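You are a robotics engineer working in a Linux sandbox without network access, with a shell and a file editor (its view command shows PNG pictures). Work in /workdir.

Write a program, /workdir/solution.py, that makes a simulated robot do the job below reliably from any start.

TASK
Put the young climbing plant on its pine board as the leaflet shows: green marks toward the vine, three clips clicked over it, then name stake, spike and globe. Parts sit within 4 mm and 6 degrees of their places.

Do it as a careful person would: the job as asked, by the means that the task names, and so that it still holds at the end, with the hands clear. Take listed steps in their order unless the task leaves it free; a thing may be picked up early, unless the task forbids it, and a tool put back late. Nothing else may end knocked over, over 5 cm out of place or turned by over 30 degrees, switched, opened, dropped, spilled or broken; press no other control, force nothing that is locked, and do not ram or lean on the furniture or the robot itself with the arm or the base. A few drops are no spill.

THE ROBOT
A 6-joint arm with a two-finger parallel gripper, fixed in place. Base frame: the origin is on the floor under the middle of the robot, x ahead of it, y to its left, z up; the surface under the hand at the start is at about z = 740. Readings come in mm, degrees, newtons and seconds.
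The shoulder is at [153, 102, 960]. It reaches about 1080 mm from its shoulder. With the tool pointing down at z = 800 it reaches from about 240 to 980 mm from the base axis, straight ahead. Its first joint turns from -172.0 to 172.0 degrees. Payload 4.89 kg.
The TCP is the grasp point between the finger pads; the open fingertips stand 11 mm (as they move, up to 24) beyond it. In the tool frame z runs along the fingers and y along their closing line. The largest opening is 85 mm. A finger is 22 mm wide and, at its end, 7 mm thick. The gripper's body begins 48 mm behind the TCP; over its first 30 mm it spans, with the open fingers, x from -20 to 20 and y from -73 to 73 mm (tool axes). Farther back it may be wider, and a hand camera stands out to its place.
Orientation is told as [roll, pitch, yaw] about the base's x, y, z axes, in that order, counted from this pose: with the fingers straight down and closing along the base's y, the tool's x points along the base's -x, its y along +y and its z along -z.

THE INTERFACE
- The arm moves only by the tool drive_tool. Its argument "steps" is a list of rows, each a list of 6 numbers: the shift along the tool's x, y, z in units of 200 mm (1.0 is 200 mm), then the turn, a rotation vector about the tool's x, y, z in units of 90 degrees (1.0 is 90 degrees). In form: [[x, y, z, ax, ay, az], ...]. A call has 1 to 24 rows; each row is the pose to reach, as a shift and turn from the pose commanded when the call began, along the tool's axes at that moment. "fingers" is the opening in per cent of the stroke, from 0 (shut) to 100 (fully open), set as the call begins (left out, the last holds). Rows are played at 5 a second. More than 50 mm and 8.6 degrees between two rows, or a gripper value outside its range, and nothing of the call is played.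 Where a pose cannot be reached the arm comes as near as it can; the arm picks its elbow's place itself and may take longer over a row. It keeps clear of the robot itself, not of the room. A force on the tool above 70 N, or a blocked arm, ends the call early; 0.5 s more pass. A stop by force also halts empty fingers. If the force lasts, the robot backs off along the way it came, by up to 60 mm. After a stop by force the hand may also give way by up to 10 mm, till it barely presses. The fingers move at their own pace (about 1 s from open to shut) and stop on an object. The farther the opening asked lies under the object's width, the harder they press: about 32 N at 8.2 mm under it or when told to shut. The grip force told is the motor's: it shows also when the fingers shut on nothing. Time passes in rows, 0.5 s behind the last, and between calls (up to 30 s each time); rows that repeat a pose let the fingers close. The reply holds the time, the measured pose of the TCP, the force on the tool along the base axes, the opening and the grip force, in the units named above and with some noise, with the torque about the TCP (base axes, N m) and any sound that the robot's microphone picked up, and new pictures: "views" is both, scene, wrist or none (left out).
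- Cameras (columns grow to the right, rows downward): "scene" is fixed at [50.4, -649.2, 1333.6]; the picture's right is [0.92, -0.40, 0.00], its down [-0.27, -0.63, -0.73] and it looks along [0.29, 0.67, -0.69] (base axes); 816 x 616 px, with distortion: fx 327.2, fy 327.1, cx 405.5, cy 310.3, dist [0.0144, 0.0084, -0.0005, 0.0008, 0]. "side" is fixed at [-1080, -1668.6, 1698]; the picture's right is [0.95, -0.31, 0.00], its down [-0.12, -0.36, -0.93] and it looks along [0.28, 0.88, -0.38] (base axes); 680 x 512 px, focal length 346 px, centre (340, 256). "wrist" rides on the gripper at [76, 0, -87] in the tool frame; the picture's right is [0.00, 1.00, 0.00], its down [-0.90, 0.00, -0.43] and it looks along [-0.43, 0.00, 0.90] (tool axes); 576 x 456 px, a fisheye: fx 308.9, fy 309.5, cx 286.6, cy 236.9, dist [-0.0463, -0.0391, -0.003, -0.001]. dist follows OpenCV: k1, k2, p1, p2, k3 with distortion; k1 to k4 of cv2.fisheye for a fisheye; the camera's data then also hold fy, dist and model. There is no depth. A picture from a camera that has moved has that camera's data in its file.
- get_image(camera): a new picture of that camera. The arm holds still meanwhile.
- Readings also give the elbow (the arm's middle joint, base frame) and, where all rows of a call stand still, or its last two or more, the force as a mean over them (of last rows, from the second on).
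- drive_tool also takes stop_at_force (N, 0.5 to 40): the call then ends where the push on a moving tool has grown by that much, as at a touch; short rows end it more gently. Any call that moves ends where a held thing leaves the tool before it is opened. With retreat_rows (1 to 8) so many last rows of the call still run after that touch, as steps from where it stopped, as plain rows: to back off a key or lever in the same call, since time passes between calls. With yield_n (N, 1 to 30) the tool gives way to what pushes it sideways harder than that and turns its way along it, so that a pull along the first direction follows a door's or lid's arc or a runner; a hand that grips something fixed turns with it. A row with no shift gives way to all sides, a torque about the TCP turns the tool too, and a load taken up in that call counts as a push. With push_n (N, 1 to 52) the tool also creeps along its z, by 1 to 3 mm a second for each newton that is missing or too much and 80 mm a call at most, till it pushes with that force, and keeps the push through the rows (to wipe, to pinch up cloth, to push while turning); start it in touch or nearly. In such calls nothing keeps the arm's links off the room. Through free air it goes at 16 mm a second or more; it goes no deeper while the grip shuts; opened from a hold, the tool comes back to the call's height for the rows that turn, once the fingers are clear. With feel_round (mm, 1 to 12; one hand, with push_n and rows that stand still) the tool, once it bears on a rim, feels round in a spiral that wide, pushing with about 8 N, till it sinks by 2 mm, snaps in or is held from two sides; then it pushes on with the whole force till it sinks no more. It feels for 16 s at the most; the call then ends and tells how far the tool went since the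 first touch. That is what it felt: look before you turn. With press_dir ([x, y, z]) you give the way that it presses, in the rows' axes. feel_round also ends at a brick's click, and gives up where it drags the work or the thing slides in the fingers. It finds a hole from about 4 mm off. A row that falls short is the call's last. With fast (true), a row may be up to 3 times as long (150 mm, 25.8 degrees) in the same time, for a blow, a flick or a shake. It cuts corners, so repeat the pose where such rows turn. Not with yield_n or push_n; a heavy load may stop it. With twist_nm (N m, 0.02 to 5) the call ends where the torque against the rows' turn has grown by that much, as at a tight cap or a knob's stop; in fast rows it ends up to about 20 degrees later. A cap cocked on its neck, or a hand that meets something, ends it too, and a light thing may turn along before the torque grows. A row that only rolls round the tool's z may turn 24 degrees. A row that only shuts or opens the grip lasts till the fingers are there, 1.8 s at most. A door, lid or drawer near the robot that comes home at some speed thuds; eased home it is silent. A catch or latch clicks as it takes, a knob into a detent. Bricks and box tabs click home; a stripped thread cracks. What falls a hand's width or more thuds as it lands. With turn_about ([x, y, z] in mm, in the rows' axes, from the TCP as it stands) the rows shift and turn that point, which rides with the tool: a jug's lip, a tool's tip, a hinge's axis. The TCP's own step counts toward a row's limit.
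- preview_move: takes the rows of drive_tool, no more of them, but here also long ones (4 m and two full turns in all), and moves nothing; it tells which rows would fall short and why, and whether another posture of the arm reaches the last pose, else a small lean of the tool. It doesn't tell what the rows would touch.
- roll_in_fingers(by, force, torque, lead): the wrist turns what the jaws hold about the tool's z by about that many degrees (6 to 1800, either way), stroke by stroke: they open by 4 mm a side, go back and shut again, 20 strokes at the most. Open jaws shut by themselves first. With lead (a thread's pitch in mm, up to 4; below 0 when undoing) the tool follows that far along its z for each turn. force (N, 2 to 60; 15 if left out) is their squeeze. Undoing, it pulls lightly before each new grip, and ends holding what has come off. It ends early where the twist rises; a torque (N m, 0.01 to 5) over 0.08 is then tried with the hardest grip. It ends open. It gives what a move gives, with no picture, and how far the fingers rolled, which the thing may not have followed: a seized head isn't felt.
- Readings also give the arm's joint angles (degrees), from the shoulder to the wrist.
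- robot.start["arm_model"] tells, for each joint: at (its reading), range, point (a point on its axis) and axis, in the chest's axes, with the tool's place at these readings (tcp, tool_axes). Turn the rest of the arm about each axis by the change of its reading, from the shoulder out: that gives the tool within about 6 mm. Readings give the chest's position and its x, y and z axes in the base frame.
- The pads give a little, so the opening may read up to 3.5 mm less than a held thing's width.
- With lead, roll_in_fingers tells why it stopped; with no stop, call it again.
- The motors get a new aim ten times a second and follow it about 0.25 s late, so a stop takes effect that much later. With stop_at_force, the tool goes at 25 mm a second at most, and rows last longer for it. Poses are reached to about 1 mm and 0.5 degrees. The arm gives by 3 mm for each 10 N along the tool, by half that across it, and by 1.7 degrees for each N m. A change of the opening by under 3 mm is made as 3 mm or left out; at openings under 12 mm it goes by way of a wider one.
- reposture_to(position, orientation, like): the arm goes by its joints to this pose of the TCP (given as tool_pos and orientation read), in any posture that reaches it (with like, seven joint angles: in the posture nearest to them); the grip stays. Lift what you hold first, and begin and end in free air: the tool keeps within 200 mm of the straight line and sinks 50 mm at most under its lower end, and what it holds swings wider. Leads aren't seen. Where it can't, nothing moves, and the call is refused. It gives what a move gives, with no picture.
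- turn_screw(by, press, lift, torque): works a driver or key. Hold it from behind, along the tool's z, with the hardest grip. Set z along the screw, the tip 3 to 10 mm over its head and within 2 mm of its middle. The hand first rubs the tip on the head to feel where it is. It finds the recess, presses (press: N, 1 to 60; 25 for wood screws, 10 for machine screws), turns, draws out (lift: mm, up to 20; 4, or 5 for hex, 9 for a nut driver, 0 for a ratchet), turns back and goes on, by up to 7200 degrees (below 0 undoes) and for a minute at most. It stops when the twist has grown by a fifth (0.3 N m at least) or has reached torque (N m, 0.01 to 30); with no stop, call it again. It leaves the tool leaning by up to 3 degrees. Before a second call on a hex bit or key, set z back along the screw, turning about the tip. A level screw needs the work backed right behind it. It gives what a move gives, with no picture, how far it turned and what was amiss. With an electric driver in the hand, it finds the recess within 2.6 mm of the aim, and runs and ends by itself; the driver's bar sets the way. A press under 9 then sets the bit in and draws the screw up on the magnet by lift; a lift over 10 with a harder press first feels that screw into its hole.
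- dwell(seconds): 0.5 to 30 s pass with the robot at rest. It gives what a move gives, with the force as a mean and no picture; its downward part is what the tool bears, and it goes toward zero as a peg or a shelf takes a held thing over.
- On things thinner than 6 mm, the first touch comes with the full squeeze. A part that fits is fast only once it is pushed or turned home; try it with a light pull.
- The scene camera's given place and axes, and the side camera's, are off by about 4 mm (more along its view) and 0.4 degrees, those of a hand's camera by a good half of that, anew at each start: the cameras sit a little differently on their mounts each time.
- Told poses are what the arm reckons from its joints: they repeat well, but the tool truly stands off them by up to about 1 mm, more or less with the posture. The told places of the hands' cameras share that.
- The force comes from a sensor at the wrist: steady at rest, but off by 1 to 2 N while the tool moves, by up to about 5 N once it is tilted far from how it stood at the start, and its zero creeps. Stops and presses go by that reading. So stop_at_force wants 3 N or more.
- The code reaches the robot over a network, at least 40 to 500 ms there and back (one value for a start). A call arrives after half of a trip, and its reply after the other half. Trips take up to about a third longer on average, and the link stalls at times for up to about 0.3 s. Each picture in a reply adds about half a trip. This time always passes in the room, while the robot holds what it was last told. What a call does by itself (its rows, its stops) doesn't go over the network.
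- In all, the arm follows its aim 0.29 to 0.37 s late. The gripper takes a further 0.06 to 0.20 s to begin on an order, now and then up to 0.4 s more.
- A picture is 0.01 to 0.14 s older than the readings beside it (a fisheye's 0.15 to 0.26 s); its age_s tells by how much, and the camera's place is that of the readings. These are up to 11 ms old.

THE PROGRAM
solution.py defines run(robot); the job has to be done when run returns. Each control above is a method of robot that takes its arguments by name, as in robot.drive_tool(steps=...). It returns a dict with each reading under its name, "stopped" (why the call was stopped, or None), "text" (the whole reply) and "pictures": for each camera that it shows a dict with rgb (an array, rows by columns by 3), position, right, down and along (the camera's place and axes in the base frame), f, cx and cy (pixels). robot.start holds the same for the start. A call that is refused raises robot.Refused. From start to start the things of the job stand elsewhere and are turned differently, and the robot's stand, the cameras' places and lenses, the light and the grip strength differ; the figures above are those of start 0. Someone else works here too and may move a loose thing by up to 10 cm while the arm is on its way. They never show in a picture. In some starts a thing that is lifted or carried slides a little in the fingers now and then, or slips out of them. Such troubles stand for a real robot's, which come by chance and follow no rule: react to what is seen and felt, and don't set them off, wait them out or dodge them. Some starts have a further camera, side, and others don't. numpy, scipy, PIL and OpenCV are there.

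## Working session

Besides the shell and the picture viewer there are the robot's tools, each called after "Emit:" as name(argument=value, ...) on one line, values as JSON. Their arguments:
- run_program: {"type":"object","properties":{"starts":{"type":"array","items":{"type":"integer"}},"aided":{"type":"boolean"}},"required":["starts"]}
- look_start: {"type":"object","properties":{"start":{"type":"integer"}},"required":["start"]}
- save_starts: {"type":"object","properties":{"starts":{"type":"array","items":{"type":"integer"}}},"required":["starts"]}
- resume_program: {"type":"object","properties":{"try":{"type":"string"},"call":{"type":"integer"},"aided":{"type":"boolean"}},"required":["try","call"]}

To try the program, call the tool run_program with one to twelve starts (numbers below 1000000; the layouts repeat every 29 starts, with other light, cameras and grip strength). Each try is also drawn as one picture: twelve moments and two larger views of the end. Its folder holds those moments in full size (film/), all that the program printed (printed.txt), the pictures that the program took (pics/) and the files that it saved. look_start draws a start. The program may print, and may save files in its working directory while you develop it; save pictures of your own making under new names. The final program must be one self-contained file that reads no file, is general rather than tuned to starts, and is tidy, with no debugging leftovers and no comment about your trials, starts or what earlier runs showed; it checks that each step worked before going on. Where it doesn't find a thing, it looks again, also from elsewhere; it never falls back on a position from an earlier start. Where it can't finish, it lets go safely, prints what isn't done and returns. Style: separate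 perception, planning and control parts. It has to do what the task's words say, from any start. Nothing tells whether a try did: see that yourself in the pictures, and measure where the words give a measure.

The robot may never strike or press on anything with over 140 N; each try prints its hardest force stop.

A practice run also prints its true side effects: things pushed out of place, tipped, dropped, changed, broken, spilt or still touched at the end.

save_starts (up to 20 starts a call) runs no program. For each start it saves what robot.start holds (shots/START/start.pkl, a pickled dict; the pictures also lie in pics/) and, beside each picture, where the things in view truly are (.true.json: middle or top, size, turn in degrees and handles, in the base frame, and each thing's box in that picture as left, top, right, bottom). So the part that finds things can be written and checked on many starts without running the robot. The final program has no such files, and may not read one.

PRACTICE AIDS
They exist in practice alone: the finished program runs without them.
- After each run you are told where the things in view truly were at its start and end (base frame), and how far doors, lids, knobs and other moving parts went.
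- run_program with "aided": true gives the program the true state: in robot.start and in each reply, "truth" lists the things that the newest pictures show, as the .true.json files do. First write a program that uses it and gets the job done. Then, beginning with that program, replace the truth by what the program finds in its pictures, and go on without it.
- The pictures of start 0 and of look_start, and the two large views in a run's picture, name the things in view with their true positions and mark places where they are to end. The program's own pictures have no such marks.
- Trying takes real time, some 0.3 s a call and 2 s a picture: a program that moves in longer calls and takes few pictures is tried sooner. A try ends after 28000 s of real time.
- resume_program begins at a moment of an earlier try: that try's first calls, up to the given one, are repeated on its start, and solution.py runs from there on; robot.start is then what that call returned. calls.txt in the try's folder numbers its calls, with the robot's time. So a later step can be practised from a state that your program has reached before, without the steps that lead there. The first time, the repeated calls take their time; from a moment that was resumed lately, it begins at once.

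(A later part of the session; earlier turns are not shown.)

```bash
cd /workdir && cat src/37_scene.py src/40_arm.py
```

```text
# ======================================================================================
# Perception: what is believed of the parts
# ======================================================================================

# The share of a part's edges that a picture has to show.
CONVINCING = {"pot": 0.55, "board": 0.5, "plant": 0.45, "clip": 0.55, "stake": 0.55, "spike": 0.55, "globe": 0.55}
FAINT = 0.38
# The share from which on a close look leaves no doubt.
CLEAR = {"pot": 0.0, "board": 0.8, "plant": 0.68, "clip": 0.8, "stake": 0.7, "spike": 0.75, "globe": 0.75}
# How far the filled pot, and each part in it, may stray along and about its own axes.
PLAY = {"pot": (0.4, 0.4, 0.4, 0.02, 0.02, 0.3),
        "board": (0.8, 0.8, 0.4, 0.8, 0.8, 0.6), "plant": (1.0, 1.0, 2.0, 1.0, 0.3, 4.0), "clip": (2.5, 1.0, 1.0, 2, 2, 3),
        "stake": (0.5, 0.5, 0.3, 0.7, 1.0, 2.0), "spike": (0.4, 0.4, 0.8, 0.7, 0.7, 0.01), "globe": (0.6, 0.6, 1.0, 1.5, 1.5, 0.01)}


def convincing(name, sighting):
    """Whether the newest view of a sighting bears it out."""
    return sighting.counts[-1] >= 12 and sighting.shares[-1] >= CONVINCING[kind_of(name)]


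def unspun(pose):
    """The pose of a round part without the turn about its own axis, which can't be seen."""
    yaw = bearing(pose.R[:, 2])
    return Pose(pose.p, rot_z(yaw) @ rot_y(pose.tilt) @ rot_z(-yaw if pose.tilt < 30 else 0))


class Scene:
    """The believed poses of the mat and the parts, and of the part in the hand."""

    def __init__(self):
        self.mat = None
        self.poses, self.shares = {}, {}
        self.potted = []
        self.held, self.hold = None, None

    @property
    def loose(self):
        return {name: pose for name, pose in self.poses.items() if name not in self.potted}

    def screens(self, *names):
        """The things that may hide the named parts."""
        things = [(SHAPES[kind_of(other)], pose) for other, pose in self.poses.items() if other not in names]
        return things + [(SHAPES["holders"], self.mat)]

    def in_sight(self, name, eye, target):
        return not any(shape.hides(pose.local(eye), pose.local([target]))[0] for shape, pose in self.screens(name))

    def centre(self, name):
        return self.poses[name](SHAPES[kind_of(name)].centre)

    def landmark(self, name):
        """The point of a part that is best looked at."""
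        return self.poses[name]({"pot": (0, 0, SOIL), "plant": (15, 0, 70)}.get(name, SHAPES[kind_of(name)].centre))

    def place(self, name, pose):
        """Notes a part's pose; it takes along what has been put into it."""
        for other in [other for other in self.potted if parent_of(other) == name]:
            self.place(other, pose @ self.poses[name].inverse() @ self.poses[other])
        if name in CLIPS and pose.tilt > 90:
            pose = pose @ Pose(R=rot_x(180))
        self.poses[name] = unspun(pose) if name in ROUND else pose

    def accept(self, name, sighting):
        self.place(name, sighting.pose)
        self.shares[name] = sighting.share

    def is_usual(self, name, pose):
        """Whether a pose is one of those in which a part usually rests."""
        local = self.mat.inverse() @ pose
        if name == "stake" and local.gap_to(STAKE_IN_HOLDER)[0] < 8:
            return True
        return any(abs(local.p[2] - ground(local.p) - rest.p[2]) < 2.5 and abs(local.tilt - rest.tilt) < 4
                   for rest, _, _ in RESTS[kind_of(name)])

    def is_plain(self, name):
        """Whether a part is in the pot, or was last seen clearly and resting as usual."""
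        return name in self.potted or self.shares[name] >= CLEAR[kind_of(name)] and self.is_usual(name, self.poses[name])

    def swap(self, one, other):
        for known in (self.poses, self.shares):
            known[one], known[other] = known[other], known[one]

    def lifted(self, name, hold):
        self.held, self.hold = name, hold
        self.forget(name)

    def released(self, pose, potted=False):
        """Notes where the held part was let go; None where that is unknown."""
        if pose is not None:
            self.place(self.held, pose)
        self.potted += [self.held] * potted
        self.held, self.hold = None, None

    def forget(self, name):
        del self.poses[name]
        self.potted = [other for other in self.potted if other != name]

    def fit_mat(self, views, slack):
        freedom = (15, 15, 0.01, 0.01, 0.01, 2)
        self.mat = fit_shape(SHAPES["mat"], views, self.mat, freedom, self.screens(), slack).pose

    def fit(self, name, views, guess, freedom, slack=4.0, frame=None):
        return fit_shape(SHAPES[kind_of(name)], views, guess, freedom, self.screens(name), slack, frame)

    def fit_resting(self, name, views, guess, slack=5.0):
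        """Fits a part that rests on the bench, level if that explains the views, else at any slant."""
        kind = kind_of(name)
        pivot = Pose(guess.p if guess.tilt < 30 else guess(SHAPES[kind].centre))
        beside = (np.abs(self.mat.local(pivot.p)[:2]) - MAT_HALF).max()
        if guess.tilt > 30 or kind == "stake":
            best = self.fit(name, views, guess, (6, 6, 1.0, 3, 3, 8), slack, pivot)
        else:
            height = MAT_TOP - MAT_THICK * (beside > 0) + RESTS[kind][0][0].p[2]
            level = Pose.upright(*guess.p[:2], height, guess.yaw)
            if name == "pot" and self.potted:
                return self.fit_filled_pot(views, level, slack)
            best = self.fit(name, views, level, (8, 8, 0.4, 0.1, 0.1, 8), slack, Pose(level.p))
        odd = kind == "clip" and beside > -25 or not self.is_usual(name, guess)
        if name != "pot" and (odd or best.share < (0.65 if len(views) == 1 else CLEAR[kind])):
            for start in (guess, best.pose):
                other = self.fit(name, views, start, (8, 8, 4, 10, 10, 8), slack, pivot)
                best = other if other.share > best.share + (0.02 if odd else 0.1) else best
        return best

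    def fit_filled_pot(self, views, guess, slack):
        """Fits the pot together with what stands in it."""
        within = {name: self.poses["pot"].inverse() @ self.poses[name] for name in ["pot"] + self.potted}
        pieces = [(material, pose(corners)) for name, pose in within.items() for material, corners in PIECES[kind_of(name)]]
        return fit_shape(Shape(pieces), views, guess, (8, 8, 0.1, 0.02, 0.02, 8), self.screens(*within), slack)

    def track(self, name, views, slack=5.0):
        """Refits a part near its believed pose. False where the newest view doesn't show it there."""
        guess = self.poses[name]
        if name in self.potted:
            guess = guess if name == "plant" else seat_of(name, self.poses)
            sighting = self.fit(name, views, guess, PLAY[kind_of(name)], slack)
        elif name == "pot" and self.potted:
            steady = Pose.upright(*guess.p[:2], MAT_TOP, guess.yaw)
            sighting = self.fit(name, views, steady, PLAY["pot"], min(slack, 3.0))
            if sighting.share < 0.75:
                moved = self.fit(name, views, self.fit_resting(name, views, guess, 7.0).pose, PLAY["pot"], 2.0)
                sighting = moved if moved.count > 60 and moved.share > sighting.share + 0.1 else sighting
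        else:
            sighting = self.fit_resting(name, views, guess, slack)
        if not convincing(name, sighting):
            sighting = None if name in self.potted else self._second_opinion(name, views[-1], sighting)
        if sighting:
            self.accept(name, sighting)
        return sighting is not None

    def _second_opinion(self, name, view, sighting):
        """Upholds a doubtful sighting where the newest view alone agrees with it or, as in glare, shows nothing better."""
        if sighting.counts[-1] < 12:
            return None
        rival = self.fit(name, [view], sighting.pose, (10, 10, 0.5, 0.5, 0.5, 10), 10.0, Pose(sighting.pose.p))
        if convincing(name, rival) and np.all(np.less(rival.pose.gap_to(sighting.pose), (3, 4))):
            return rival
        return sighting if sighting.shares[-1] > max(FAINT, rival.share - 0.15) else None

    def find(self, name, views, near=None, doubt=0.1):
        """Searches the whole bench, or the surroundings of a point, for a part; `doubt` raises the bar."""
        kind = kind_of(name)
        chart = Chart(views, self.mat, *self._area(name, near), 2.5)
        guesses = [(score, guess) for score, guess in chart.guesses(kind, 8 if kind == "clip" else 3) if score > 0.25]
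        if kind == "stake":
            guesses.insert(0, (0.6, self.mat @ STAKE_IN_HOLDER))
        if name == "pot" and self.potted:
            guesses += [(score, Pose(guess.p, self.poses["pot"].R @ rot_z(turn)))
                        for score, guess in guesses for turn in (0, 10, -10, 22, -22)]
        return self._choose(name, guesses, lambda guess: self.fit_resting(name, views, guess, 7.0), CONVINCING[kind] + doubt)

    def find_fallen(self, name, views, near=None, bar=0.0):
        """Searches for a part that may lie in any way and on anything; its share has to beat `bar`."""
        kind = kind_of(name)
        middle, half = self._area(name, near)
        top = 420 if near is not None or kind in ("board", "plant") else 160
        volume = Volume(views, self.mat, np.append(middle - half, -MAT_THICK), np.append(middle + half, top), self.screens(name))

        def fit(guess):
            return self.fit(name, views, guess, np.full(6, 8.0), 7.0, Pose(guess(SHAPES[kind].centre)))

        return self._choose(name, volume.guesses(kind, 8), fit, max(bar, 0.6), enough=2.0)

    def refind(self, name, views, near):
        """The pose near a point that explains several views best, be the part upright or fallen."""
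        seen = name in self.poses and self.track(name, views) or self.find(name, views, near)
        share = self.shares[name] if seen else 0.0
        if name != "pot" and len(views) > 1 and share < CLEAR[kind_of(name)] + 0.05:
            return self.find_fallen(name, views, near, share + 0.04) or seen
        return seen

    def _area(self, name, near):
        """The middle and the half sides of the area to be searched, in the mat's frame."""
        if near is None:
            return np.array([20, 0]), np.array([260, 560])
        return self.mat.local(near)[:2], np.full(2, 140 + SHAPES[kind_of(name)].reach)

    def _choose(self, name, guesses, fit, bar, enough=1.5):
        """Accepts the best of the fitted guesses that shows enough of its edges, above the bench and at a free place."""
        best, found = 0.0, None
        for score, guess in guesses:
            if best < min(enough, score + 1) and not self._taken(name, guess):
                sighting = fit(guess)
                points = self.mat.local(sighting.pose(BLOBS[kind_of(name)].points))
                sunk = points[np.all(np.abs(points[:, :2]) < np.add(MAT_HALF, 30), axis=1), 2].min(initial=0) < -MAT_THICK - 6
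                if (sighting.count >= 15 and sighting.share >= bar and score + sighting.share > best
                        and not sunk and not self._taken(name, sighting.pose)):
                    best, found = score + sighting.share, sighting
        if found:
            self.accept(name, found)
        return found is not None

    def _taken(self, name, pose):
        """Whether another part is already known to be there."""
        centre = pose(SHAPES[kind_of(name)].centre)
        return any(np.linalg.norm(self.centre(other) - centre) < 18 for other in self.poses if other != name)

    def follow(self, view, but=None):
        """Looks for the small loose parts that are no longer where this view should show them."""
        for name in [name for name in self.loose if name != but and name in CLIPS + ROUND]:
            matches = Matches(view, SHAPES[kind_of(name)], self.poses[name], self.screens(name), 3)
            near = np.linalg.norm(self.centre(name) - view.pose.p) < 400
            if near and matches.count >= 30 and matches.share() < 0.3 and not self.track(name, [view]):
                self.find(name, [view], self.centre(name), doubt=0.25)

    def weigh(self, view):
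        """Refits the part in the hand, which may have slid. False where the view doesn't show it there."""
        shape, guess = SHAPES[kind_of(self.held)], view.tool @ self.hold
        frame = view.tool @ Pose((0, 0, 14))

        def merit(sighting):
            slide = sighting.pose(guess.local(frame.p)) - frame.p
            return sighting.share - 0.03 * flat(slide) - 0.012 * abs(slide[2]) - 0.005 * sighting.pose.gap_to(guess)[1]

        best = fit_shape(shape, [view], guess, np.ones(6), slack=0.0)
        near = fit_shape(shape, [view], guess, (1.0, 0.3, 1.0, 0.7, 1.0, 0.7), slack=2.5, frame=frame)
        best = near if near.share > best.share + (-0.02 if self.held == "globe" else 0.04) else best
        if best.share < 0.75:
            starts = [frame.nudged((0, 0, 0, 0, tilt, 0)) @ frame.inverse() @ guess for tilt in (0, -8, 8)]
            slid = max((fit_shape(shape, [view], start, (reach, 0.6, reach, 2, 12, 2), slack=9.0, frame=frame)
                        for start in starts for reach in (2.5, 8)), key=merit)
            best = slid if merit(slid) > merit(best) + 0.08 else best
        if convincing(self.held, best):
            self.hold = view.tool.inverse() @ best.pose
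        view.screens.append((shape, view.tool @ self.hold))
        return convincing(self.held, best)


# ======================================================================================
# Planning: the arm's kinematics and the hand's shape
# ======================================================================================

class Kinematics:
    """Closed-form kinematics of the arm in its elbow-up posture."""

    UPPER, FORE, SIDE, WRIST, TOOL = 425.0, 392.1, 134.0, 100.0, 242.1
    LOW = np.array([-160.0, -80.0, 9.0, -55.0, 10.0, -170.0])
    HIGH = np.array([160.0, 100.0, 161.0, 268.0, 162.0, 170.0])
    RADII = np.array([85.0, 65.0, 50.0, 46.0, 46.0, 45.0])

    def __init__(self, start):
        self.hub = np.array(start["chest position"], float) + start["arm_model"]["point"][0]

    def joints(self, pose, give=0.0):
        """The joint angles for a pose of the TCP, or None where it is out of reach even with the limits widened by `give`."""
        along = pose.R[:, 2]
        wrist = pose.p - self.TOOL * along - self.hub
        if flat(wrist) < self.SIDE + 40 - give:
            return None
        q1 = bearing(wrist) - math.degrees(math.asin(self.SIDE / flat(wrist)))
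        out, left = heading(q1), heading(q1 + 90)
        q5 = math.degrees(math.acos(np.clip(along @ left, -1, 1)))
        pitch = math.atan2(-(along @ out), -along[2])
        r = wrist @ out - self.WRIST * math.cos(pitch)
        h = wrist[2] + self.WRIST * math.sin(pitch)
        cosine = (r * r + h * h - self.UPPER ** 2 - self.FORE ** 2) / (2 * self.UPPER * self.FORE)
        if abs(cosine) > 1 + give / 1000:
            return None
        cosine = min(cosine, 1.0)
        q3 = math.acos(cosine)
        q2 = math.atan2(r, h) - math.atan2(self.FORE * math.sin(q3), self.UPPER + self.FORE * cosine)
        pivot = out * math.cos(pitch) - Z * math.sin(pitch)
        q6 = math.atan2(pose.R[:, 1] @ pivot, -(pose.R[:, 0] @ pivot))
        q = np.array([q1, math.degrees(q2), math.degrees(q3), math.degrees(q2 + q3 - pitch), q5, math.degrees(q6)])
        return q if np.all(q >= self.LOW - give) and np.all(q <= self.HIGH + give) else None

    def _chain(self, q):
        out, left = heading(q[0]), heading(q[0] + 90)
        q2, q3, q4, q5 = np.radians(q[1:5])
        elbow = self.hub + self.UPPER * (out * math.sin(q2) + Z * math.cos(q2))
        fore = elbow + self.FORE * (out * math.sin(q2 + q3) + Z * math.cos(q2 + q3))
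        pitch = q2 + q3 - q4
        pivot = out * math.cos(pitch) - Z * math.sin(pitch)
        along = -math.sin(q5) * (out * math.sin(pitch) + Z * math.cos(pitch)) + math.cos(q5) * left
        return left, elbow, fore, pivot, along, fore + self.SIDE * left + self.WRIST * pivot

    def pose(self, q):
        _, _, _, pivot, along, wrist = self._chain(q)
        side = pivot[[1, 2, 0]] * along[[2, 0, 1]] - pivot[[2, 0, 1]] * along[[1, 2, 0]]
        return Pose(wrist + self.TOOL * along, np.array([-pivot, side, along]).T @ rot_z(q[5]))

    def links(self, q):
        """Capsules round the links: base, upper arm, forearm and the three of the wrist."""
        left, elbow, fore, pivot, along, wrist = self._chain(q)
        knuckle = fore + self.SIDE * left
        return Capsules([(self.hub - 260 * Z, self.hub + 20 * Z), (self.hub + 138 * left, elbow + 138 * left),
                         (elbow + 7 * left, fore + 7 * left), (fore - 15 * left, knuckle),
                         (knuckle - 25 * pivot, wrist), (wrist - 25 * along, wrist + 75 * along)], self.RADII)


class Capsules:
    """Line segments, each with a radius."""

    def __init__(self, ends, radii):
        self.ends, self.radii = np.array(ends), radii
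        self.starts, self.runs = self.ends[:, 0], self.ends[:, 1] - self.ends[:, 0]
        self.squares = np.sum(self.runs ** 2, axis=1)

    def gaps(self, points):
        """How far each point lies outside each capsule."""
        along = points @ self.runs.T - np.sum(self.starts * self.runs, axis=1)
        share = np.minimum(np.maximum(along / self.squares, 0), 1)
        direct = np.sum(points ** 2, axis=1)[:, None] - 2 * points @ self.starts.T + np.sum(self.starts ** 2, axis=1)
        return np.sqrt(np.abs(direct - share * (2 * along - share * self.squares))) - self.radii


class Prism:
    """A convex outline in a plane of the tool frame, drawn out to both sides of that plane."""

    def __init__(self, outline, across, half):
        outline = cv2.convexHull(np.array(outline, np.float32))[:, 0].astype(float)
        plane = [axis for axis in range(3) if axis != across]
        edges = np.roll(outline, -1, axis=0) - outline
        normals = unit(np.column_stack([edges[:, 1], -edges[:, 0]]))
        self.normals = np.zeros((len(outline), 3))
        self.normals[:, plane] = normals
        self.offsets = np.sum(normals * outline, axis=1)
        self.across, self.half = across, half
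        self.corners = np.zeros((2, len(outline), 3))
        self.corners[:, :, plane] = outline
        self.corners[:, :, across] = [[-half], [half]]
        self.corners = self.corners.reshape(-1, 3)


def round_bar(a, b, radius):
    """The outline of a flat link with round ends."""
    turn = np.radians(np.arange(0, 360, 45) + 22.5)
    ring = 1.04 * radius * np.column_stack([np.cos(turn), np.sin(turn)])
    return np.vstack([ring + a, ring + b])


class Hand:
    """The gripper and its camera as convex pieces in the tool frame, for one opening."""

    _known = {}

    def __init__(self, opening):
        half = opening / 2
        swing = math.asin((half - 5.7) / 57.5)
        self.tip = self.tip_at(opening)
        knuckle = np.array([half + 7.5, self.tip - 44.5])
        outer = knuckle + (18.0, -6.5)
        drive = math.radians(39.8 - 7.4) - swing
        crank = np.array([30.6 + 31.8 * math.cos(drive), -83.5 + 31.8 * math.sin(drive)])
        pad = [(half, self.tip), (half + 8, self.tip), (half + 14, self.tip - 7),
               (half + 14, self.tip - 38), (half, self.tip - 38)]
        finger = [(np.vstack([round_bar(knuckle, outer, 6.5), [(half + 8, self.tip - 16), (half + 14, self.tip - 16)]]), 13.5),
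                  (round_bar(knuckle, (13.2, -77.5), 6.5), 19.5),
                  (round_bar(outer, crank, 7.0), 13.5),
                  (round_bar(crank, (30.6, -83.5), 7.0), 9.0)]
        self.pads = [Prism(np.array(pad) * (side, 1), 0, 11.0) for side in (-1, 1)]
        self.rest = [Prism(outline * (side, 1), 0, width) for outline, width in finger for side in (-1, 1)]
        self.rest += [Prism([(-20, -50), (20, -50), (43, -78), (43, -100), (-43, -100), (-43, -78)], 0, 20.0),
                      Prism([(-20, -72), (20, -72), (38, -100), (38, -150), (-38, -150), (-38, -100)], 1, 27.0),
                      Prism([(-20, -72), (20, -72), (38, -100), (38, -150), (-38, -150), (-38, -100)], 0, 27.0),
                      Prism([(-57, -79), (-28, -79), (-28, -126), (-57, -126)], 1, 20.0),
                      Prism([(64, -95), (89, -81), (100, -104), (75, -118)], 1, 16.0),
                      Prism([(36, -117), (72, -101), (76, -111), (36, -128)], 1, 7.0)]
        self.camera = self.rest[-2]
        pieces = self.pads + self.rest
        self.normals = np.vstack([piece.normals for piece in pieces])
        self.offsets = np.concatenate([piece.offsets for piece in pieces])
        self.first = np.cumsum([0] + [len(piece.offsets) for piece in pieces[:-1]])
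        self.across, self.halves = [piece.across for piece in pieces], np.array([piece.half for piece in pieces])
        self.pad_corners = np.vstack([piece.corners for piece in self.pads])
        self.corners = np.vstack([piece.corners for piece in pieces])
        self.tips = skin([piece.corners for piece in self.pads], 5.0)
        self.in_view = [piece.corners for piece in self.pads + self.rest[:-2]]

    def shape(self):
        return Shape(coloured("hand", self.in_view))

    @staticmethod
    def tip_at(opening):
        """How far the fingertips stand beyond the TCP."""
        return -33.2 + math.sqrt(57.5 ** 2 - (opening / 2 - 5.7) ** 2)

    @classmethod
    def at(cls, opening):
        key = int(round(np.clip(opening, 0, 85)))
        if key not in cls._known:
            cls._known[key] = cls(key)
        return cls._known[key]

    def distance(self, points):
        """How far points lie outside the hand, never overrated."""
        beside = np.maximum.reduceat(self.normals @ points.T - self.offsets[:, None], self.first)
        above = np.abs(points.T[self.across]) - self.halves[:, None]
        return np.where((beside > 0) & (above > 0), np.sqrt(beside ** 2 + above ** 2), np.maximum(beside, above)).min(axis=0)
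```

```bash
cd /workdir && cat src/45_world.py src/60_control.py
```

```text
# ======================================================================================
# Planning: obstacles and paths
# ======================================================================================

STAND = (Blob(box_points((-95, -215, 780), (135, 120, 780), 25.0), 22.0)
         .joined(Blob(spaced([(-88, -177, 800), (-88, -177, 1540)], 25.0), 32.0))
         .joined(Blob(box_points((-60, -230, 1530), (20, -150, 1530), 40.0), 70.0)))
BLIND_FLOOR = 1110.0
UNSEEN_FLOORS = {"plant": BLIND_FLOOR, "board": BLIND_FLOOR, "pot": 890.0, "globe": 855.0, "spike": 840.0}


class Planner:
    """Knows the obstacles, measures the room round the arm and finds paths."""

    FAR = 60.0

    def __init__(self, kinematics):
        self.kin = kinematics
        self.things = {"stand": STAND}
        self.floor = BLIND_FLOOR
        self.mat = None
        self.load = None
        self.random = np.random.default_rng(0)

    def learn(self, scene):
        """Takes its obstacles and its load from the scene; keeps high while a tall part is unaccounted for."""
        self.mat = scene.mat
        self.things = {name: BLOBS[kind_of(name)].placed(pose) for name, pose in scene.poses.items()}
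        self.things["stand"] = STAND
        if scene.mat is not None:
            self.things.update({f"holder {k}": blob.placed(scene.mat) for k, blob in enumerate(HOLDER_BLOBS)})
        self.load = scene.held and BLOBS[kind_of(scene.held)].placed(scene.hold)
        known = set(scene.poses) | {scene.held}
        self.floor = max([MAT_TOP] + [floor for name, floor in UNSEEN_FLOORS.items() if name not in known])

    def supposing(self, load=None, **things):
        """A planner with another load, and with things added or, where given as None, taken away."""
        other = copy.copy(self)
        other.load = load
        other.things = {name: blob for name, blob in {**self.things, **things}.items() if blob is not None}
        return other

    def room(self, pose, opening, ignore=(), q=None, plenty=FAR):
        """The least gap, up to `plenty`, between arm, hand or load and the rest; hand and load may touch what is ignored."""
        q = self.kin.joints(pose) if q is None else q
        if q is None:
            return -math.inf
        hand, links = Hand.at(opening), self.kin.links(q)
        corners = pose(hand.corners)
        load = self.load and self.load.placed(pose)
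        least = min(self._room_from_self(links, corners, load, plenty),
                    (links.ends[2:, :, 2].min(axis=1) - links.radii[2:]).min() - self.floor,
                    self._room_from_back(links.ends[2:].reshape(-1, 3)) - 50,
                    self._room_from_back(np.vstack([corners, load.points]) if load else corners))
        if "floor" not in ignore:
            lowest = np.vstack([pose(hand.tips), load.points]) if load else pose(hand.tips)
            least = min(least, corners[len(hand.pad_corners):, 2].min() - self.floor, self._height(lowest))
            if "pot" in self.things and "pot" not in ignore:
                x, y, z = self.things["pot"].frame.local(lowest).T
                least = min(least, z[np.hypot(x, y) < POT_RADIUS - 12].min(initial=math.inf) - SOIL)
        middle = pose((15, 0, -70))
        centres = np.array([thing.centre for thing in self.things.values()])
        reaches = np.array([thing.reach for thing in self.things.values()])
        from_arm = links.gaps(centres)[:, 1:].min(axis=1) - reaches
        from_hand = np.linalg.norm(centres - middle, axis=1) - reaches - 115
        from_load = np.linalg.norm(centres - load.centre, axis=1) - reaches - load.reach if load else reaches + self.FAR
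        for (name, thing), *bounds in zip(self.things.items(), from_arm, from_hand, from_load):
            if bounds[0] < least:
                least = thing.least(lambda points: links.gaps(points)[:, 1:].min(axis=1), least)
            if bounds[1] < least and name not in ignore:
                least = thing.least(lambda points: hand.distance(pose.local(points)), least)
            if bounds[2] < least and name not in ignore:
                least = load.least(thing.distance, least)
        return least

    def _height(self, points):
        """How far the lowest of some points is above the mat, or above the bench beside it."""
        if self.floor > MAT_TOP or points[:, 2].min() > MAT_TOP + self.FAR:
            return points[:, 2].min() - self.floor
        local = self.mat.local(points)
        return (local[:, 2] + np.clip((np.abs(local[:, :2]) - MAT_HALF).max(axis=1) - 2, 0, MAT_THICK)).min()

    def _room_from_back(self, points):
        """The gap to the strip behind the mat, where the leaflet stands, and to the wall and its shelf."""
        if self.mat is None:
            return math.inf
        depth, _, height = self.mat.local(points).T
        leaflet = np.maximum(0.81 * (200 - depth) + 0.58 * height, height - 280)
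        shelf = np.maximum(250 - depth, 700 - height)
        return min(leaflet.min(), shelf.min(), 440 - depth.max())

    @staticmethod
    def _room_from_self(links, corners, load, plenty):
        """The gap from hand, wrist and load to the base and the long links."""
        gaps = [links.gaps(corners)[:, :3].min(), links.gaps(links.ends[4:].reshape(-1, 3))[:, :2].min() - 46]
        if load:
            gaps.append(load.least(lambda points: links.gaps(points)[:, :5].min(axis=1), plenty))
        return min(min(gaps) + 10, plenty)

    def room_along(self, poses, opening, ignore=(), enough=-math.inf):
        """The least room on straight lines through the poses; gives up once it is under `enough`."""
        least = self.FAR
        for a, b in zip(poses, poses[1:]):
            for pose in [a] + a.steps_to(b, 6):
                least = self.room(pose, opening, ignore, plenty=least)
                if least < enough:
                    return least
        return least

    def path(self, start, goal, opening, margin=22.0):
        """Poses from start to goal that keep clear of everything, each with its room, or None."""
        qa, qb = self.kin.joints(start, give=20), self.kin.joints(goal)
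        if qa is None or qb is None:
            return None
        ends = [(start, self.room(start, opening, q=qa)), (goal, self.room(goal, opening))]

        def clear(q):
            pose = self.kin.pose(q)
            wanted = min([margin] + [0.8 * room - 1 + 0.1 * np.linalg.norm(pose.p - end.p) for end, room in ends])
            return pose.R[2, 2] < 0.3 and self.room(pose, opening, q=q, plenty=wanted) >= wanted

        def free(a, b):
            count = self._steps(a, b, 14.0)
            order = sorted(range(1, count + 1), key=lambda k: -(k & -k))
            return all(clear(a + (b - a) * k / count) for k in order)

        corners = [qa, qb] if free(qa, qb) else self._detour(qa, qb, clear, free)
        if corners is None:
            return None
        dense = []
        for a, b in zip(corners, corners[1:]):
            count = self._steps(a, b, 5.0)
            dense += [a + (b - a) * k / count for k in range(1, count + 1)]
        return self._paced(start, dense, opening)

    def _steps(self, a, b, length):
        sweep = np.abs(b - a) @ (13.0, 12.0, 9.0, 5.0, 4.5, 2.0)
        shift, turn = self.kin.pose(a).gap_to(self.kin.pose(b))
        return max(1, math.ceil(max(0.35 * sweep, shift + 2.5 * turn) / length))

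    def _detour(self, qa, qb, clear, free):
        """Grows a tree from each end till they meet, then cuts corners."""
        trees = [[(qa, None)], [(qb, None)]]
        weights = np.array([3.0, 3.0, 2.0, 1.0, 1.0, 0.5])

        def trace(tree, index):
            return [] if index is None else trace(tree, tree[index][1]) + [tree[index][0]]

        for attempt in range(1500):
            spread = np.array([12.0, 14.0, 16.0, 20.0, 20.0, 20.0]) * (0.4 + attempt / 250)
            side = attempt % 2
            share = self.random.random() ** 2
            q = qa + (qb - qa) * (1 - share if side else share) + spread * self.random.normal(size=6)
            if np.any(q < self.kin.LOW) or np.any(q > self.kin.HIGH) or not clear(q):
                continue
            links = []
            for tree in trees:
                nearest = sorted(range(len(tree)), key=lambda k: np.linalg.norm((tree[k][0] - q) * weights))
                links.append(next((k for k in nearest[:2] if free(tree[k][0], q)), None))
            if None not in links:
                corners = trace(trees[0], links[0]) + [q] + trace(trees[1], links[1])[::-1]
                return self._shortened(corners, free)
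            for tree, link in zip(trees, links):
                if link is not None:
                    tree.append((q, link))
        return None

    @staticmethod
    def _shortened(corners, free):
        for _ in range(3):
            k = 1
            while k < len(corners) - 1:
                before, after = corners[k - 1], corners[k + 1]
                pulled = 0.6 * corners[k] + 0.2 * (before + after)
                if free(before, after):
                    del corners[k]
                    continue
                if free(before, pulled) and free(pulled, after):
                    corners[k] = pulled
                k += 1
        return corners

    def _paced(self, start, dense, opening):
        """Thins a dense path out to rows: long ones in the open, short ones near things."""
        rows, last, previous, pace = [], start, None, 1.0
        for k, q in enumerate(dense):
            pose = self.kin.pose(q)
            if k % 3 == 0:
                pace = max(self.room(pose, opening, q=q, plenty=45) / 45, 0.3)
            shift, turn = last.gap_to(pose)
            if previous is not None and (shift > 45 * pace or turn > 8 * pace):
                rows.append(previous)
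                last = previous
            previous = pose
        return rows + [previous]


# ======================================================================================
# Control: moving the arm and the fingers
# ======================================================================================

class Trouble(Exception):
    """A step did not work out."""


class Dropped(Trouble):
    """What the fingers held has left them."""


class Moved(Trouble):
    """The pot is no longer where it was."""


class Arm:
    """Drives the robot by poses in the base frame and keeps its latest readings."""

    def __init__(self, robot):
        self.robot = robot
        self.reply = robot.start
        self.aim = self.pose
        self.trail = []
        self.sounds = []
        self.empty_under = None

    @property
    def pose(self):
        turn = Rotation.from_euler("xyz", self.reply["orientation"], degrees=True).as_matrix()
        return Pose(self.reply["tool_pos"], turn @ TOOL_DOWN)

    @property
    def opening(self):
        return float(self.reply["grip_width"])

    def _note(self, reply):
        self.reply = {**self.reply, **reply}
        self.sounds += [line[6:].strip() for line in reply["text"].splitlines() if line.startswith("heard:")]

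    def has_heard(self, word, since):
        return any(word in sound for sound in self.sounds[since:])

    def _check_grip(self):
        if self.empty_under is not None and self.opening < self.empty_under:
            self.empty_under = None
            raise Dropped("it slipped out of the fingers")

    def picture(self, camera="wrist"):
        self._note(self.robot.get_image(camera=camera))
        self._check_grip()
        return self.reply["pictures"][camera]

    def play(self, poses, step=49.0, **options):
        """Plays poses as rows of at most `step`. False where the call was stopped or fell short."""
        poses = [row for a, b in zip([self.aim] + poses, poses) for row in a.steps_to(b, step)]
        for first in range(0, len(poses), 24):
            part = [self.aim] + poses[first:first + 24]
            rows = [np.r_[self.aim.local(pose.p) / 200, vec_of(self.aim.R.T @ pose.R) / 90].tolist() for pose in part[1:]]
            try:
                self._note(self.robot.drive_tool(steps=rows, **options))
            except self.robot.Refused as refusal:
                raise Trouble(f"a move was refused: {refusal}") from refusal
            gaps = np.array([self.pose.gap_to(pose) for pose in part])
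            arrived = not self.reply["stopped"] and np.all(gaps[-1] < (8, 4))
            self.aim = part[-1] if arrived else self.pose
            self.trail += part[:np.argmin(gaps @ (1, 3))]
            self._check_grip()
            if not arrived:
                return False
        return True

    def line(self, goal, step=20.0, **options):
        """A straight move in rows of at most `step`."""
        return self.play([goal, goal], step, **options)

    def settle(self, goal, step=15.0):
        """A straight move through free air that ends with the readings on the goal."""
        for _ in range(3):
            if not self.line(goal, step):
                raise Trouble("the arm was held up")
            self.aim = self.pose
            shift, turn = self.aim.gap_to(goal)
            if shift < 0.35 and turn < 0.2:
                break

    def retrace(self, is_clear):
        """Goes back the way it came, up to the first pose that is clear."""
        way = [self.aim]
        while self.trail and len(way) < 40 and not is_clear(way[-1]):
            way.append(self.trail.pop())
        rest = list(self.trail)
        self.play(way[1:], 12)
        self.trail = rest

    def grip(self, opening):
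        self.play([self.aim] * 4, fingers=float(np.clip(opening / 0.85, 0, 100)))
        return self.opening

    def watch_grip(self, asked):
        """From now on, fingers that close much further, or as far as was asked of them, have lost their load."""
        self.empty_under = max(self.opening - 3, asked + 0.8)

    def release(self, opening):
        self.empty_under = None
        self.grip(opening)
```

```bash
cd /workdir && cat src/50_plans.py
```

```text
# ======================================================================================
# Planning: grasps, ways into the pot, and viewpoints
# ======================================================================================

CAMERA_PLACE, CAMERA_AIM = np.array([76.0, 0.0, -87.0]), unit([-0.43, 0.0, 0.903])


class Grasp:
    """The tool's pose in a part's frame, the openings that go with it, and where the approach begins.

    The fingertips end `over` beyond the point; with a `dip` they may bear on the bench to get at a thin part.
    """

    def __init__(self, point, over, axes, width, spread, shut=0.0, approach=None, give=2.5, dip=0.0):
        self.pose = Pose(point, axes).backed(Hand.tip_at(width) - over)
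        self.width, self.spread, self.shut, self.give, self.dip = width, spread, shut, give, dip
        self.standoff = self.pose.backed(62) if approach is None else self.pose.shifted(approach)


def board_grasp(side, level, lean, over):
    """The board by its edges from the front or the back, or by its faces from a side."""
    width = 12.0 if side % 180 else 29.9
    return Grasp((0, 0, level), over, tool_axes(side, lean), width, width + 20)


def fallen_plant_grasps():
    """The plant by its stem or by a bare stretch of its vine, from every side on which its leaves leave room."""
    for lean, roll in itertools.product((70, 90, 55), (180, 0)):
        yield Grasp((22, 0, 66.5), 5.2, tool_axes(0, lean, roll), 6.0, 24)
    vine = spaced(VINE, 4.0)
    ways = (45, 6, 0), (70, 6, 0), (70, 6, 180), (90, 6, 180), (90, 6, 0), (45, -3, 0), (90, 1.5, 0), (90, 1.5, 180)
    for (lean, over, roll), level, side in itertools.product(ways, (124, 198, 256), range(0, 360, 15)):
        grasp = Grasp((36.3, 0, level), over, tool_axes(side, lean, roll), 5.6, 24)
        points = np.vstack([FOLIAGE.points, vine[np.abs(vine[:, 2] - level) > 25]])
        if min(Hand.at(grasp.spread).distance(grasp.pose.backed(by).local(points)).min() for by in (0, 20, 40, 60)) > 5:
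            yield grasp


def stake_grasp(yaw, lean):
    """The stake by the edges of its plate."""
    width = 46 * math.cos(math.radians(yaw))
    return Grasp((0, 0, 77), 7, tool_axes(yaw, lean), width, 59, width - 6)


def tab_grasp(lean, roll=0.0):
    """The clip by its tab, the pads as deep as the bench and the clip's shoulders allow."""
    sine, cosine = math.sin(math.radians(abs(lean))), math.cos(math.radians(lean))
    height = max(-5.7 + 11 * sine, -3.0)
    if lean > 0:
        back = min(11 * cosine, (7 - height) * cosine / sine)
    else:
        back = 11 * cosine + 12.7 * sine / cosine
    return Grasp((-7.8 - back, 0, height), 0, tool_axes(0, lean, roll), 12.0, 26)


def span_grasp(one, other, lean, roll, short=3.0):
    """The clip between two opposite points of its outline; leaning, the pads' lower corners reach `short` past them."""
    one, other = np.append(one, 0.0), np.append(other, 0.0)
    yaw, width = bearing(other - one) - 90, flat(other - one)
    ahead = np.sign(lean) * (11 * math.cos(math.radians(lean)) - short) * heading(yaw)
    height = max(-5.0 + 11 * math.sin(math.radians(abs(lean))), -2.5)
    return Grasp((one + other) / 2 + ahead + height * Z, 0, tool_axes(yaw, lean, roll), width, width + 12, 25, give=width - 29)


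GRASPS = {
    "board": ([Grasp((0, 0, level), 9.5, tool_axes(0, 45), 29.9, 50, approach=approach)
               for level in (170, 185) for approach in (None, (-55, 0, 0))]
              + [board_grasp(side, level, lean, over) for lean, over in ((45, 6), (45, -4.5), (70, 0.5), (90, 4))
                 for level in (175, 250, 120) for side in (0, 180, 90, -90)]),
    "plant": [Grasp((22, 0, 66.5), 5.2, tool_axes(0, lean), 6.0, 24, approach=approach)
              for approach in ((-60, 0, 40), (-38, 0, 30)) for lean in (45, 38, 30)],
    "clip": [tab_grasp(lean) for lean in (45, 38, 52, 30)],
    "stake": ([stake_grasp(yaw, lean) for yaw in (0, 10, -10) for lean in (55, 45, 65)]
              + [Grasp((2, 0, 76), 0, tool_axes(0, 68), 46, 54, 41, dip=2.5)]),
    "spike": [Grasp((0, 0, 72), over, tool_axes(0, lean), 29.4, 48, 24) for over in (7, 4) for lean in (45, 35)],
    "globe": [Grasp((0, 0, 72), 10, tool_axes(0, lean), 47.6, 66, 43) for lean in (62, 70, 52)],
}
# Grasps that only serve to move a part to a place where it can be taken properly, the surest first.
CLIP_DIAGONALS = [((x, -side * y), (21, side * 16.6)) for x, y in ((-2.5, 16.6), (-21, 6)) for side in (1, -1)]
SHIFTING_GRASPS = {
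    "plant": list(fallen_plant_grasps()),
    "clip": ([span_grasp((5, -16.6), (5, 16.6), lean, roll) for lean in (0, 20, -20, 40, -40, 52, -52) for roll in (0, 180)]
             + [tab_grasp(lean, roll) for lean in (0, 20, -20, 35, 50) for roll in (0, 180)]
             + [span_grasp(*ends, lean, roll) for lean in (0, 20, -20, 40, -40, 52, -52) for ends in CLIP_DIAGONALS for roll in (0, 180)]
             + [span_grasp(*ends, lean, roll, 5.5) for lean in (52, -52) for ends in CLIP_DIAGONALS[2:] for roll in (0, 180)]),
    "spike": [Grasp((0, 0, 67), 7, tool_axes(0, lean, roll), 29.4, 48, 24) for lean in (45, 70, 20, 95, 0, 120) for roll in (0, 180)],
    "globe": [Grasp((0, 0, 72), 10, tool_axes(0, lean, roll), 47.6, 66, 43) for lean in (62, 35, 85, 10, 110, 135) for roll in (0, 180)],
}
# How else a part may be taken to stand: round ones turned at will, a clip upside down, the stake tipped in its holder.
STANCES = {name: [Pose(R=rot_z(spin)) for spin in range(0, 360, 15)] for name in ROUND}
STANCES["clip"] = [Pose(), Pose(R=rot_x(180))]
STANCES["stake"] = [Pose((0, 0, 12), rot_x(bank)) @ Pose((0, 0, -12)) for bank in (0, -6, 6)]


def at(x, y, z, pitch=0.0):
    return Pose((x, y, z), rot_y(pitch))


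def slanted(x, y, yaw):
    """A clip's pose beside its seat, from where the tip of its left arm is on the board."""
    return Pose((x - CLIP_HOME, y, 0), rot_z(yaw)) @ Pose((-21, 13.3, 0))


class Entry:
    """A part's way to its seat, as poses in the seat's frame, and the hand's way out.

    The fingers open by `slack` to let go; `nudge` is the step in which a missed opening is felt for; `home` are the
    heights over the seat that count as seated.
    """

    def __init__(self, outside, inside, slack, nudge, retreat=None, home=(-3, 3.5)):
        self.outside, self.inside, self.slack, self.retreat, self.home = outside, inside, slack, retreat, home
        self.nudges = nudge * np.array([(0, 0, 0), (1, 0, 0), (-1, 0, 0), (0, 1, 0), (0, -1, 0), (2, 0, 0), (-2, 0, 0)])

    def way_out(self, tool, seat):
        return tool.backed(62) if self.retreat is None else tool.shifted(seat.R @ self.retreat)


ENTRIES = {
    "board": Entry([at(0, 0, 125), at(0, 0, 88)], [at(0, 0, 70), at(0, 0, -4)], 20, 1.1),
    "plant": Entry([at(-50, 0, 85), at(-2, 0, 58)], [at(-1, 0, 15), at(0, 0, -3)], 14, 2.5),
    "clip": Entry([slanted(-48, -13.3, 0), slanted(-20, -13.3, 0)],
                  [slanted(*step) for step in ((-12, -15.5, 12), (-3.2, -15.5, 12), (-3.2, -11.5, 12), (-3.2, -11.5, 6),
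                                               (-3.2, -11.8, 0), (0, -13.3, 0), (6.7, -13.3, 0), (10, -13.3, 0))],
                  14, 1.1, (-45, 0, 0)),
    "stake": Entry([at(-35, 0, 62), at(0, 0, 59), at(0, 0, 40)],
                   [at(0, 0, 26), at(-1.6, 0, 12, -1.6), at(-1.6, 0, -4, -2.0)], 7, 2.0),
    "spike": Entry([at(-35, 0, 82), at(0, 0, 79), at(0, 0, 60)], [at(0, 0, 40), at(0, 0, 13)], 8.6, 3.5, home=(-3, 17)),
    "globe": Entry([at(-45, 0, 73), at(-25, 0, 46, -12), at(0, 0, 43, -12)],
                   [at(1, 0, 30, -10), at(0, 0, 24), at(0, 0, -4)], 8.4, 3.0),
}
STOWING = Entry([at(0, 0, 70), at(0, 0, 42)], [at(0, 0, 20), at(0, 0, -8)], 12, 2.5, home=(-8, 10))
# Where a part stands in its holder on the mat.
STANDS = {"plant": (31, 251, 2), "spike": (40, -190, 4), "globe": (40, -291, 4)}


class Pinch:
    """The tool's pose, in a clip's frame, in which the fingers span the clip's tab and the board's back."""

    def __init__(self, offset, axes, width, standoff):
        self.pose, self.width = Pose(np.add(offset, (-21, 0, 0)), tool_axes(*axes)), width
        self.spread, self.standoff = width + 10, self.pose.backed(standoff)


PINCHES = {"clip 1": Pinch((30.2, 7.2, 6.3), (-124, 56.5, -33.5), 52.2, 80),
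           "clip 2": Pinch((29.3, 7.8, 0.8), (-116, 91, 22), 53.4, 55),
           "clip 3": Pinch((30.2, 2.9, 3.2), (-127.5, 73, -26), 53.8, 80)}


def pinch_pose(name, poses):
    """The tool's pose for squeezing a clip that sits loosely in its notch."""
    seat = seat_of(name, poses)
    tab = seat.local(poses[name]((-21, 0, 0))) + (21, 0, 0)
    return seat @ Pose(np.clip(tab, (-4, -1, -2), (0, 1, 1))) @ PINCHES[name].pose


def finished(pot):
    """The poses of all parts once the job is done."""
    poses = {"pot": pot}
    for name in PARTS[1:]:
        poses[name] = seat_of(name, poses)
    return poses


def entry_room(planner, name, seat, grasp):
    """The arm's room while it seats a part; the hand's place among the potted parts is known to be free."""
    entry = ENTRIES[kind_of(name)]
    tools = [seat @ pose @ grasp.pose for pose in entry.outside + entry.inside[-1:]]
    tools.append(entry.way_out(tools[-1], seat))
    return min(planner.room(tool, grasp.width + entry.slack, PARTS, plenty=25) for tool in tools)


def assembly_room(planner, pot):
    """The arm's least room over the whole job for a pose of the pot."""
    poses = finished(pot)
    built = planner.supposing(**{name: BLOBS[name].placed(poses[name]) for name in PARTS[:3]})
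    least = math.inf
    for name in PARTS[1:]:
        least = min(least, entry_room(built, name, poses[name], GRASPS[kind_of(name)][0]))
        if name in PINCHES:
            pinch = PINCHES[name]
            least = min([least] + [built.room(poses[name] @ pose, pinch.spread, PARTS, plenty=25)
                                   for pose in (pinch.pose, pinch.standoff)])
        if least < 0:
            break
    return least


def best_pot_yaw(planner, pot):
    """The heading of the pot that lies deepest within those at which the whole job can be reached, and its merit."""
    yaws = bearing(pot.p) + np.arange(56, 132, 3.0)
    rooms = np.clip([assembly_room(planner, Pose.upright(*pot.p, yaw)) for yaw in yaws], -10, 25)
    merit = np.convolve(np.pad(rooms, 3, constant_values=-10), np.array([1, 2, 3, 4, 3, 2, 1]) / 16, "valid")
    best = np.argmax(merit - np.abs(wrap(yaws - pot.yaw)) / 50)
    return float(yaws[best]), float(min(merit[best], rooms[best]))


def best_pot_pose(planner, pot):
    """A pose of the pot at which the whole job can be reached, shifted from the present one only where need be."""
    others = planner.supposing(BLOBS["pot"], pot=None)
    inward = heading(bearing(pot.p)) * np.sign(730 - flat(pot.p))
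    best = (-math.inf, pot)
    for shift in [0 * Z] + [reach * rot_z(swing) @ inward for reach in (35, 70, 105) for swing in (0, 45, -45)]:
        way = [BLOBS["pot"].placed(pot.shifted(share * shift)).points for share in (0.5, 1)]
        on_mat = np.all(np.abs(planner.mat.local(pot.p + shift)[:2]) < np.subtract(MAT_HALF, 55))
        if not shift.any() or on_mat and min(thing.distance(np.vstack(way)).min() for thing in others.things.values()) > 6:
            yaw, merit = best_pot_yaw(planner, pot.shifted(shift))
            best = max(best, (merit, Pose.upright(*pot.p + shift, yaw)), key=lambda option: option[0])
            if merit > 5:
                break
    return best[1]


RIM_SPREAD = 28.0
ROOMY = 6.0
LIFTS = (30.0, 45.0, 60.0, 75.0)


def rim_stroke(planner, pot, goal):
    """Tool poses that move the pot by its rim, as far toward a goal as one stroke can."""
    shift, turn = pot.gap_to(goal)
    count = max(2, math.ceil(turn / 4), math.ceil(shift / 6))
    stations = [pot.toward(goal, k / count) for k in range(count + 1)]
    best = ((1, 0), None)
    for side, first in itertools.product((90, -90), range(0, 360, 15)):
        grasp = Pose(R=rot_z(first)) @ Pose((75, 0, 136), tool_axes(side))
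        stroke, least, roll = [], math.inf, None
        for k in range(count + 1):
            tool = stations[k] @ grasp
            q = planner.kin.joints(tool)
            if q is None or roll is not None and abs(q[5] - roll) > 30:
                break
            if k % 3 == 0 or k == count:
                room = min(planner.room(pose, RIM_SPREAD, ["pot"]) for pose in (tool, tool.backed(55)))
                if room < 20:
                    break
                least = min(least, room)
            stroke, roll = stroke + [tool], q[5]
        best = max(best, ((len(stroke), least), stroke), key=lambda option: option[0])
    return best[1]


def upward_of(name, part):
    """The way in which a part comes out of what it stands in."""
    return part.R[:, 2] if name in ("stake", "plant") and part.tilt < 30 else Z


def pick_room(planner, name, part, grasp, ignore=()):
    """The room while the hand closes in on a part and lifts it; the fingertips may come close to the bench."""
    tool, others = part @ grasp.pose, planner.supposing(**{name: None})
    if tool.R[2, 2] > 0.1:
        return -math.inf
    if any(others.room(tool.backed(grasp.dip), opening, ignore, plenty=1) < 0.2 for opening in (grasp.width, grasp.spread)):
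        return -math.inf
    way = [part @ grasp.standoff, tool, tool.shifted(LIFTS[0] * upward_of(name, part))]
    camera = tool(Hand.at(grasp.spread).camera.corners)[:, 2].min() - MAT_TOP
    return min(camera, others.room_along(way, grasp.spread, ["floor", *ignore], enough=1.0))


def lift_of(planner, tool, upward, opening):
    """The pose over a grasp in which the loaded hand has most room."""
    poses = [tool.shifted(height * upward) for height in LIFTS]
    rooms = [planner.room(pose, opening, plenty=45) for pose in poses]
    return poses[int(np.argmax([room if min(rooms[:k + 1]) > min(rooms[0], 3) - 1 else -1e9 for k, room in enumerate(rooms)]))]


def pick_options(planner, name, part, grasps, ignore=(), usable=lambda grasp: True):
    """Ways to take a part, best first: its stance, the grasp, and the room that they leave."""
    options = []
    for rank, grasp in enumerate(grasps):
        if sum(room > 8 for *_, room in options) >= 4:
            break
        for stance in STANCES.get(name, [Pose()]):
            room = pick_room(planner, name, part @ stance, grasp, ignore)
            if room > 2.0 and usable(grasp):
                q = planner.kin.joints(part @ stance @ grasp.standoff)
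                ease = min(np.minimum(q - planner.kin.LOW, planner.kin.HIGH - q).min(), 30)
                merit = min(room, 12) + ease / 15 - abs(q[5]) / 120 - 6 * rank / max(len(grasps), 10) - 0.4 * (stance.tilt % 180)
                options.append((merit, stance, grasp, room))
    return [option[1:] for option in sorted(options, key=lambda option: -option[0])]


def best_room(options):
    return options[0][2] if options else -math.inf


def shifting_options(planner, name, part):
    """Ways to take a part only to move it; the plant only so that it can be stood up, if possible ready to be taken."""
    def options(ready):
        return pick_options(planner, name, part, SHIFTING_GRASPS.get(kind_of(name), []), usable=lambda grasp: (
            name != "plant" or any(standing_seats(planner, name, grasp.pose.inverse(), grasp.width, ready))))

    return options(True) or (options(False) if name == "plant" and part.tilt > 30 else [])


def part_to_shift(planner, name, loose, room):
    """Which of the loose parts to move so that one of them can be taken with more than the present room, if any."""
    own = best_room(shifting_options(planner, name, loose[name]))
    if own >= ROOMY:
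        return name
    grasps = GRASPS[kind_of(name)] + SHIFTING_GRASPS.get(kind_of(name), [])
    others = sorted((other for other in loose if other != name), key=lambda other: flat(loose[other].p - loose[name].p))
    for other in [other for other in others if other in CLIPS + ROUND][:3]:
        freed = best_room(pick_options(planner.supposing(**{other: None}), name, loose[name], grasps))
        if min(freed, best_room(shifting_options(planner, other, loose[other]))) > max(room, own) + 2:
            return other
    return name if own > room + 1 else None


def once_planted(planner, pot):
    """A planner for the time when board and plant stand in the pot."""
    poses = finished(pot)
    return planner.supposing(**{name: BLOBS[name].placed(poses[name]) for name in ("board", "plant")})


def free_spots(planner, pot, name, hold):
    """Poses on the mat where a held part can be laid down and later taken properly, or else at least more easily."""
    kind, now, later = kind_of(name), planner.supposing(), once_planted(planner, pot)
    rest, needed = RESTS[kind][-1][0], SHAPES[kind].reach + 15
    spots = planner.mat(box_points((-125, -385, 0), (125, 385, 0), 32.0))
    clear = np.min([thing.distance(spots + 7 * Z) for world in (now, later) for thing in world.things.values()], axis=0)
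    far = np.linalg.norm(spots - pot((-170, 0, 0)), axis=1)
    outlying = np.maximum(np.abs(planner.mat.local(spots)[:, :2]) - (70, 300), 0).sum(axis=1)
    order = np.argsort(far / 7 + outlying / 3 + np.abs(np.hypot(*spots.T[:2]) - 620) / 12 - np.minimum(clear, needed + 40))
    for grasp, wanted in ((GRASPS[kind][0], 14), (GRASPS[kind][0], 8), (SHIFTING_GRASPS[kind][0], 8)):
        for index in order[clear[order] > needed]:
            for turn in (0, 30, -30, 60, -60, 90, -90, 135, -135, 180):
                spot = Pose.upright(*spots[index], bearing(spots[index]) + turn) @ rest
                tool = spot @ hold.inverse()
                way = (tool, tool.shifted(50 * Z), tool.backed(55))
                if (all(now.room(pose, 56, ["floor"], plenty=wanted) >= wanted for pose in way)
                        and pick_room(later, name, spot, grasp) > wanted):
                    yield spot
                    break


def standing_seats(planner, name, hold, opening, ready=True):
    """Poses in which a held part can be stood in its holder; if `ready`, so that it can be taken properly from there."""
    if name not in STANDS:
        return
    empty, place = planner.supposing(**{name: None}), planner.mat(STANDS[name])
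    others = [thing for other, thing in empty.things.items() if other in PARTS or flat(thing.centre - place) > 10]
    for turn in sorted(range(-170, 181, 10), key=abs):
        seat = Pose.upright(*place, bearing(place) + turn)
        tools = [seat @ pose @ hold.inverse() for pose in STOWING.outside + [Pose()]]
        way = tools + [tools[-1].backed(62)]
        if (all(empty.room(tool, opening + STOWING.slack, plenty=3) > 2 for tool in way)
                and (not ready or pick_room(empty, name, seat, GRASPS[name][0]) > 4)
                and min(BLOBS[name].placed(seat).least(thing.distance, 10) for thing in others) > 8
                and empty.room_along(way, opening + STOWING.slack, enough=2) > 2):
            yield seat


def withdrawal(planner, tool, opening):
    """The end of a move that swings the fingers down and back, out from under whatever may lean on the hand."""
    along, wrist = tool.R[:, 2], tool.backed(200).p
    axes = rot_vec(Pose(R=tool.R @ TOOL_DOWN).tilt * heading(bearing(along) + 90)) @ tool.R
    hanging = Pose((*wrist[:2], max(wrist[2] - 200, MAT_TOP + 50)), axes)
    start = min(planner.room(tool, opening) - 2, 6)
    for back, swing in itertools.product((140, 100, 60, 20), (0, 30, -30, 60, -60)):
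        goal = hanging.shifted(-back * heading(bearing(along) + swing))
        if planner.room_along([tool, goal, goal], opening, enough=start) >= start:
            return goal
    return None


def shedding_ways(planner):
    """Ways to lay down what hangs on the hand: high over an open part of the mat, down, and aside with a turn."""
    for side, roll in ((90, 60), (-90, -60), (180, 0), (0, 90), (90, -60)):
        for place in planner.mat([(x, y, 70) for y in (260, 320, 200, -260) for x in (-10, -70)]):
            low = Pose(place, tool_axes(planner.mat.yaw))
            way = [low.shifted(290 * Z), low, Pose(place + 120 * heading(planner.mat.yaw + side), low.R @ rot_z(roll))]
            if planner.room_along(way + [way[-1].shifted(170 * Z)], 85, enough=8) >= 8:
                yield way
                break


def viewpoints(planner, target, distance, yaw, lean, opening):
    """Free tool poses from which the camera faces a point, the nearest to the wished one first."""
    changes = itertools.product((1.0, 1.2, 1.45, 1.8), (0, 20, -20, 45, -45), (0, 12, 24, 36, 50, -15))
    for scale, swing, tilt in sorted(changes, key=lambda c: 70 * (c[0] - 1) + 0.5 * abs(c[1]) + abs(c[2])):
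        axes = tool_axes(yaw + swing, lean + tilt)
        pose = Pose(target - axes @ (scale * distance * CAMERA_AIM + CAMERA_PLACE), axes)
        if planner.room(pose, opening, plenty=21) > 20:
            yield pose
```

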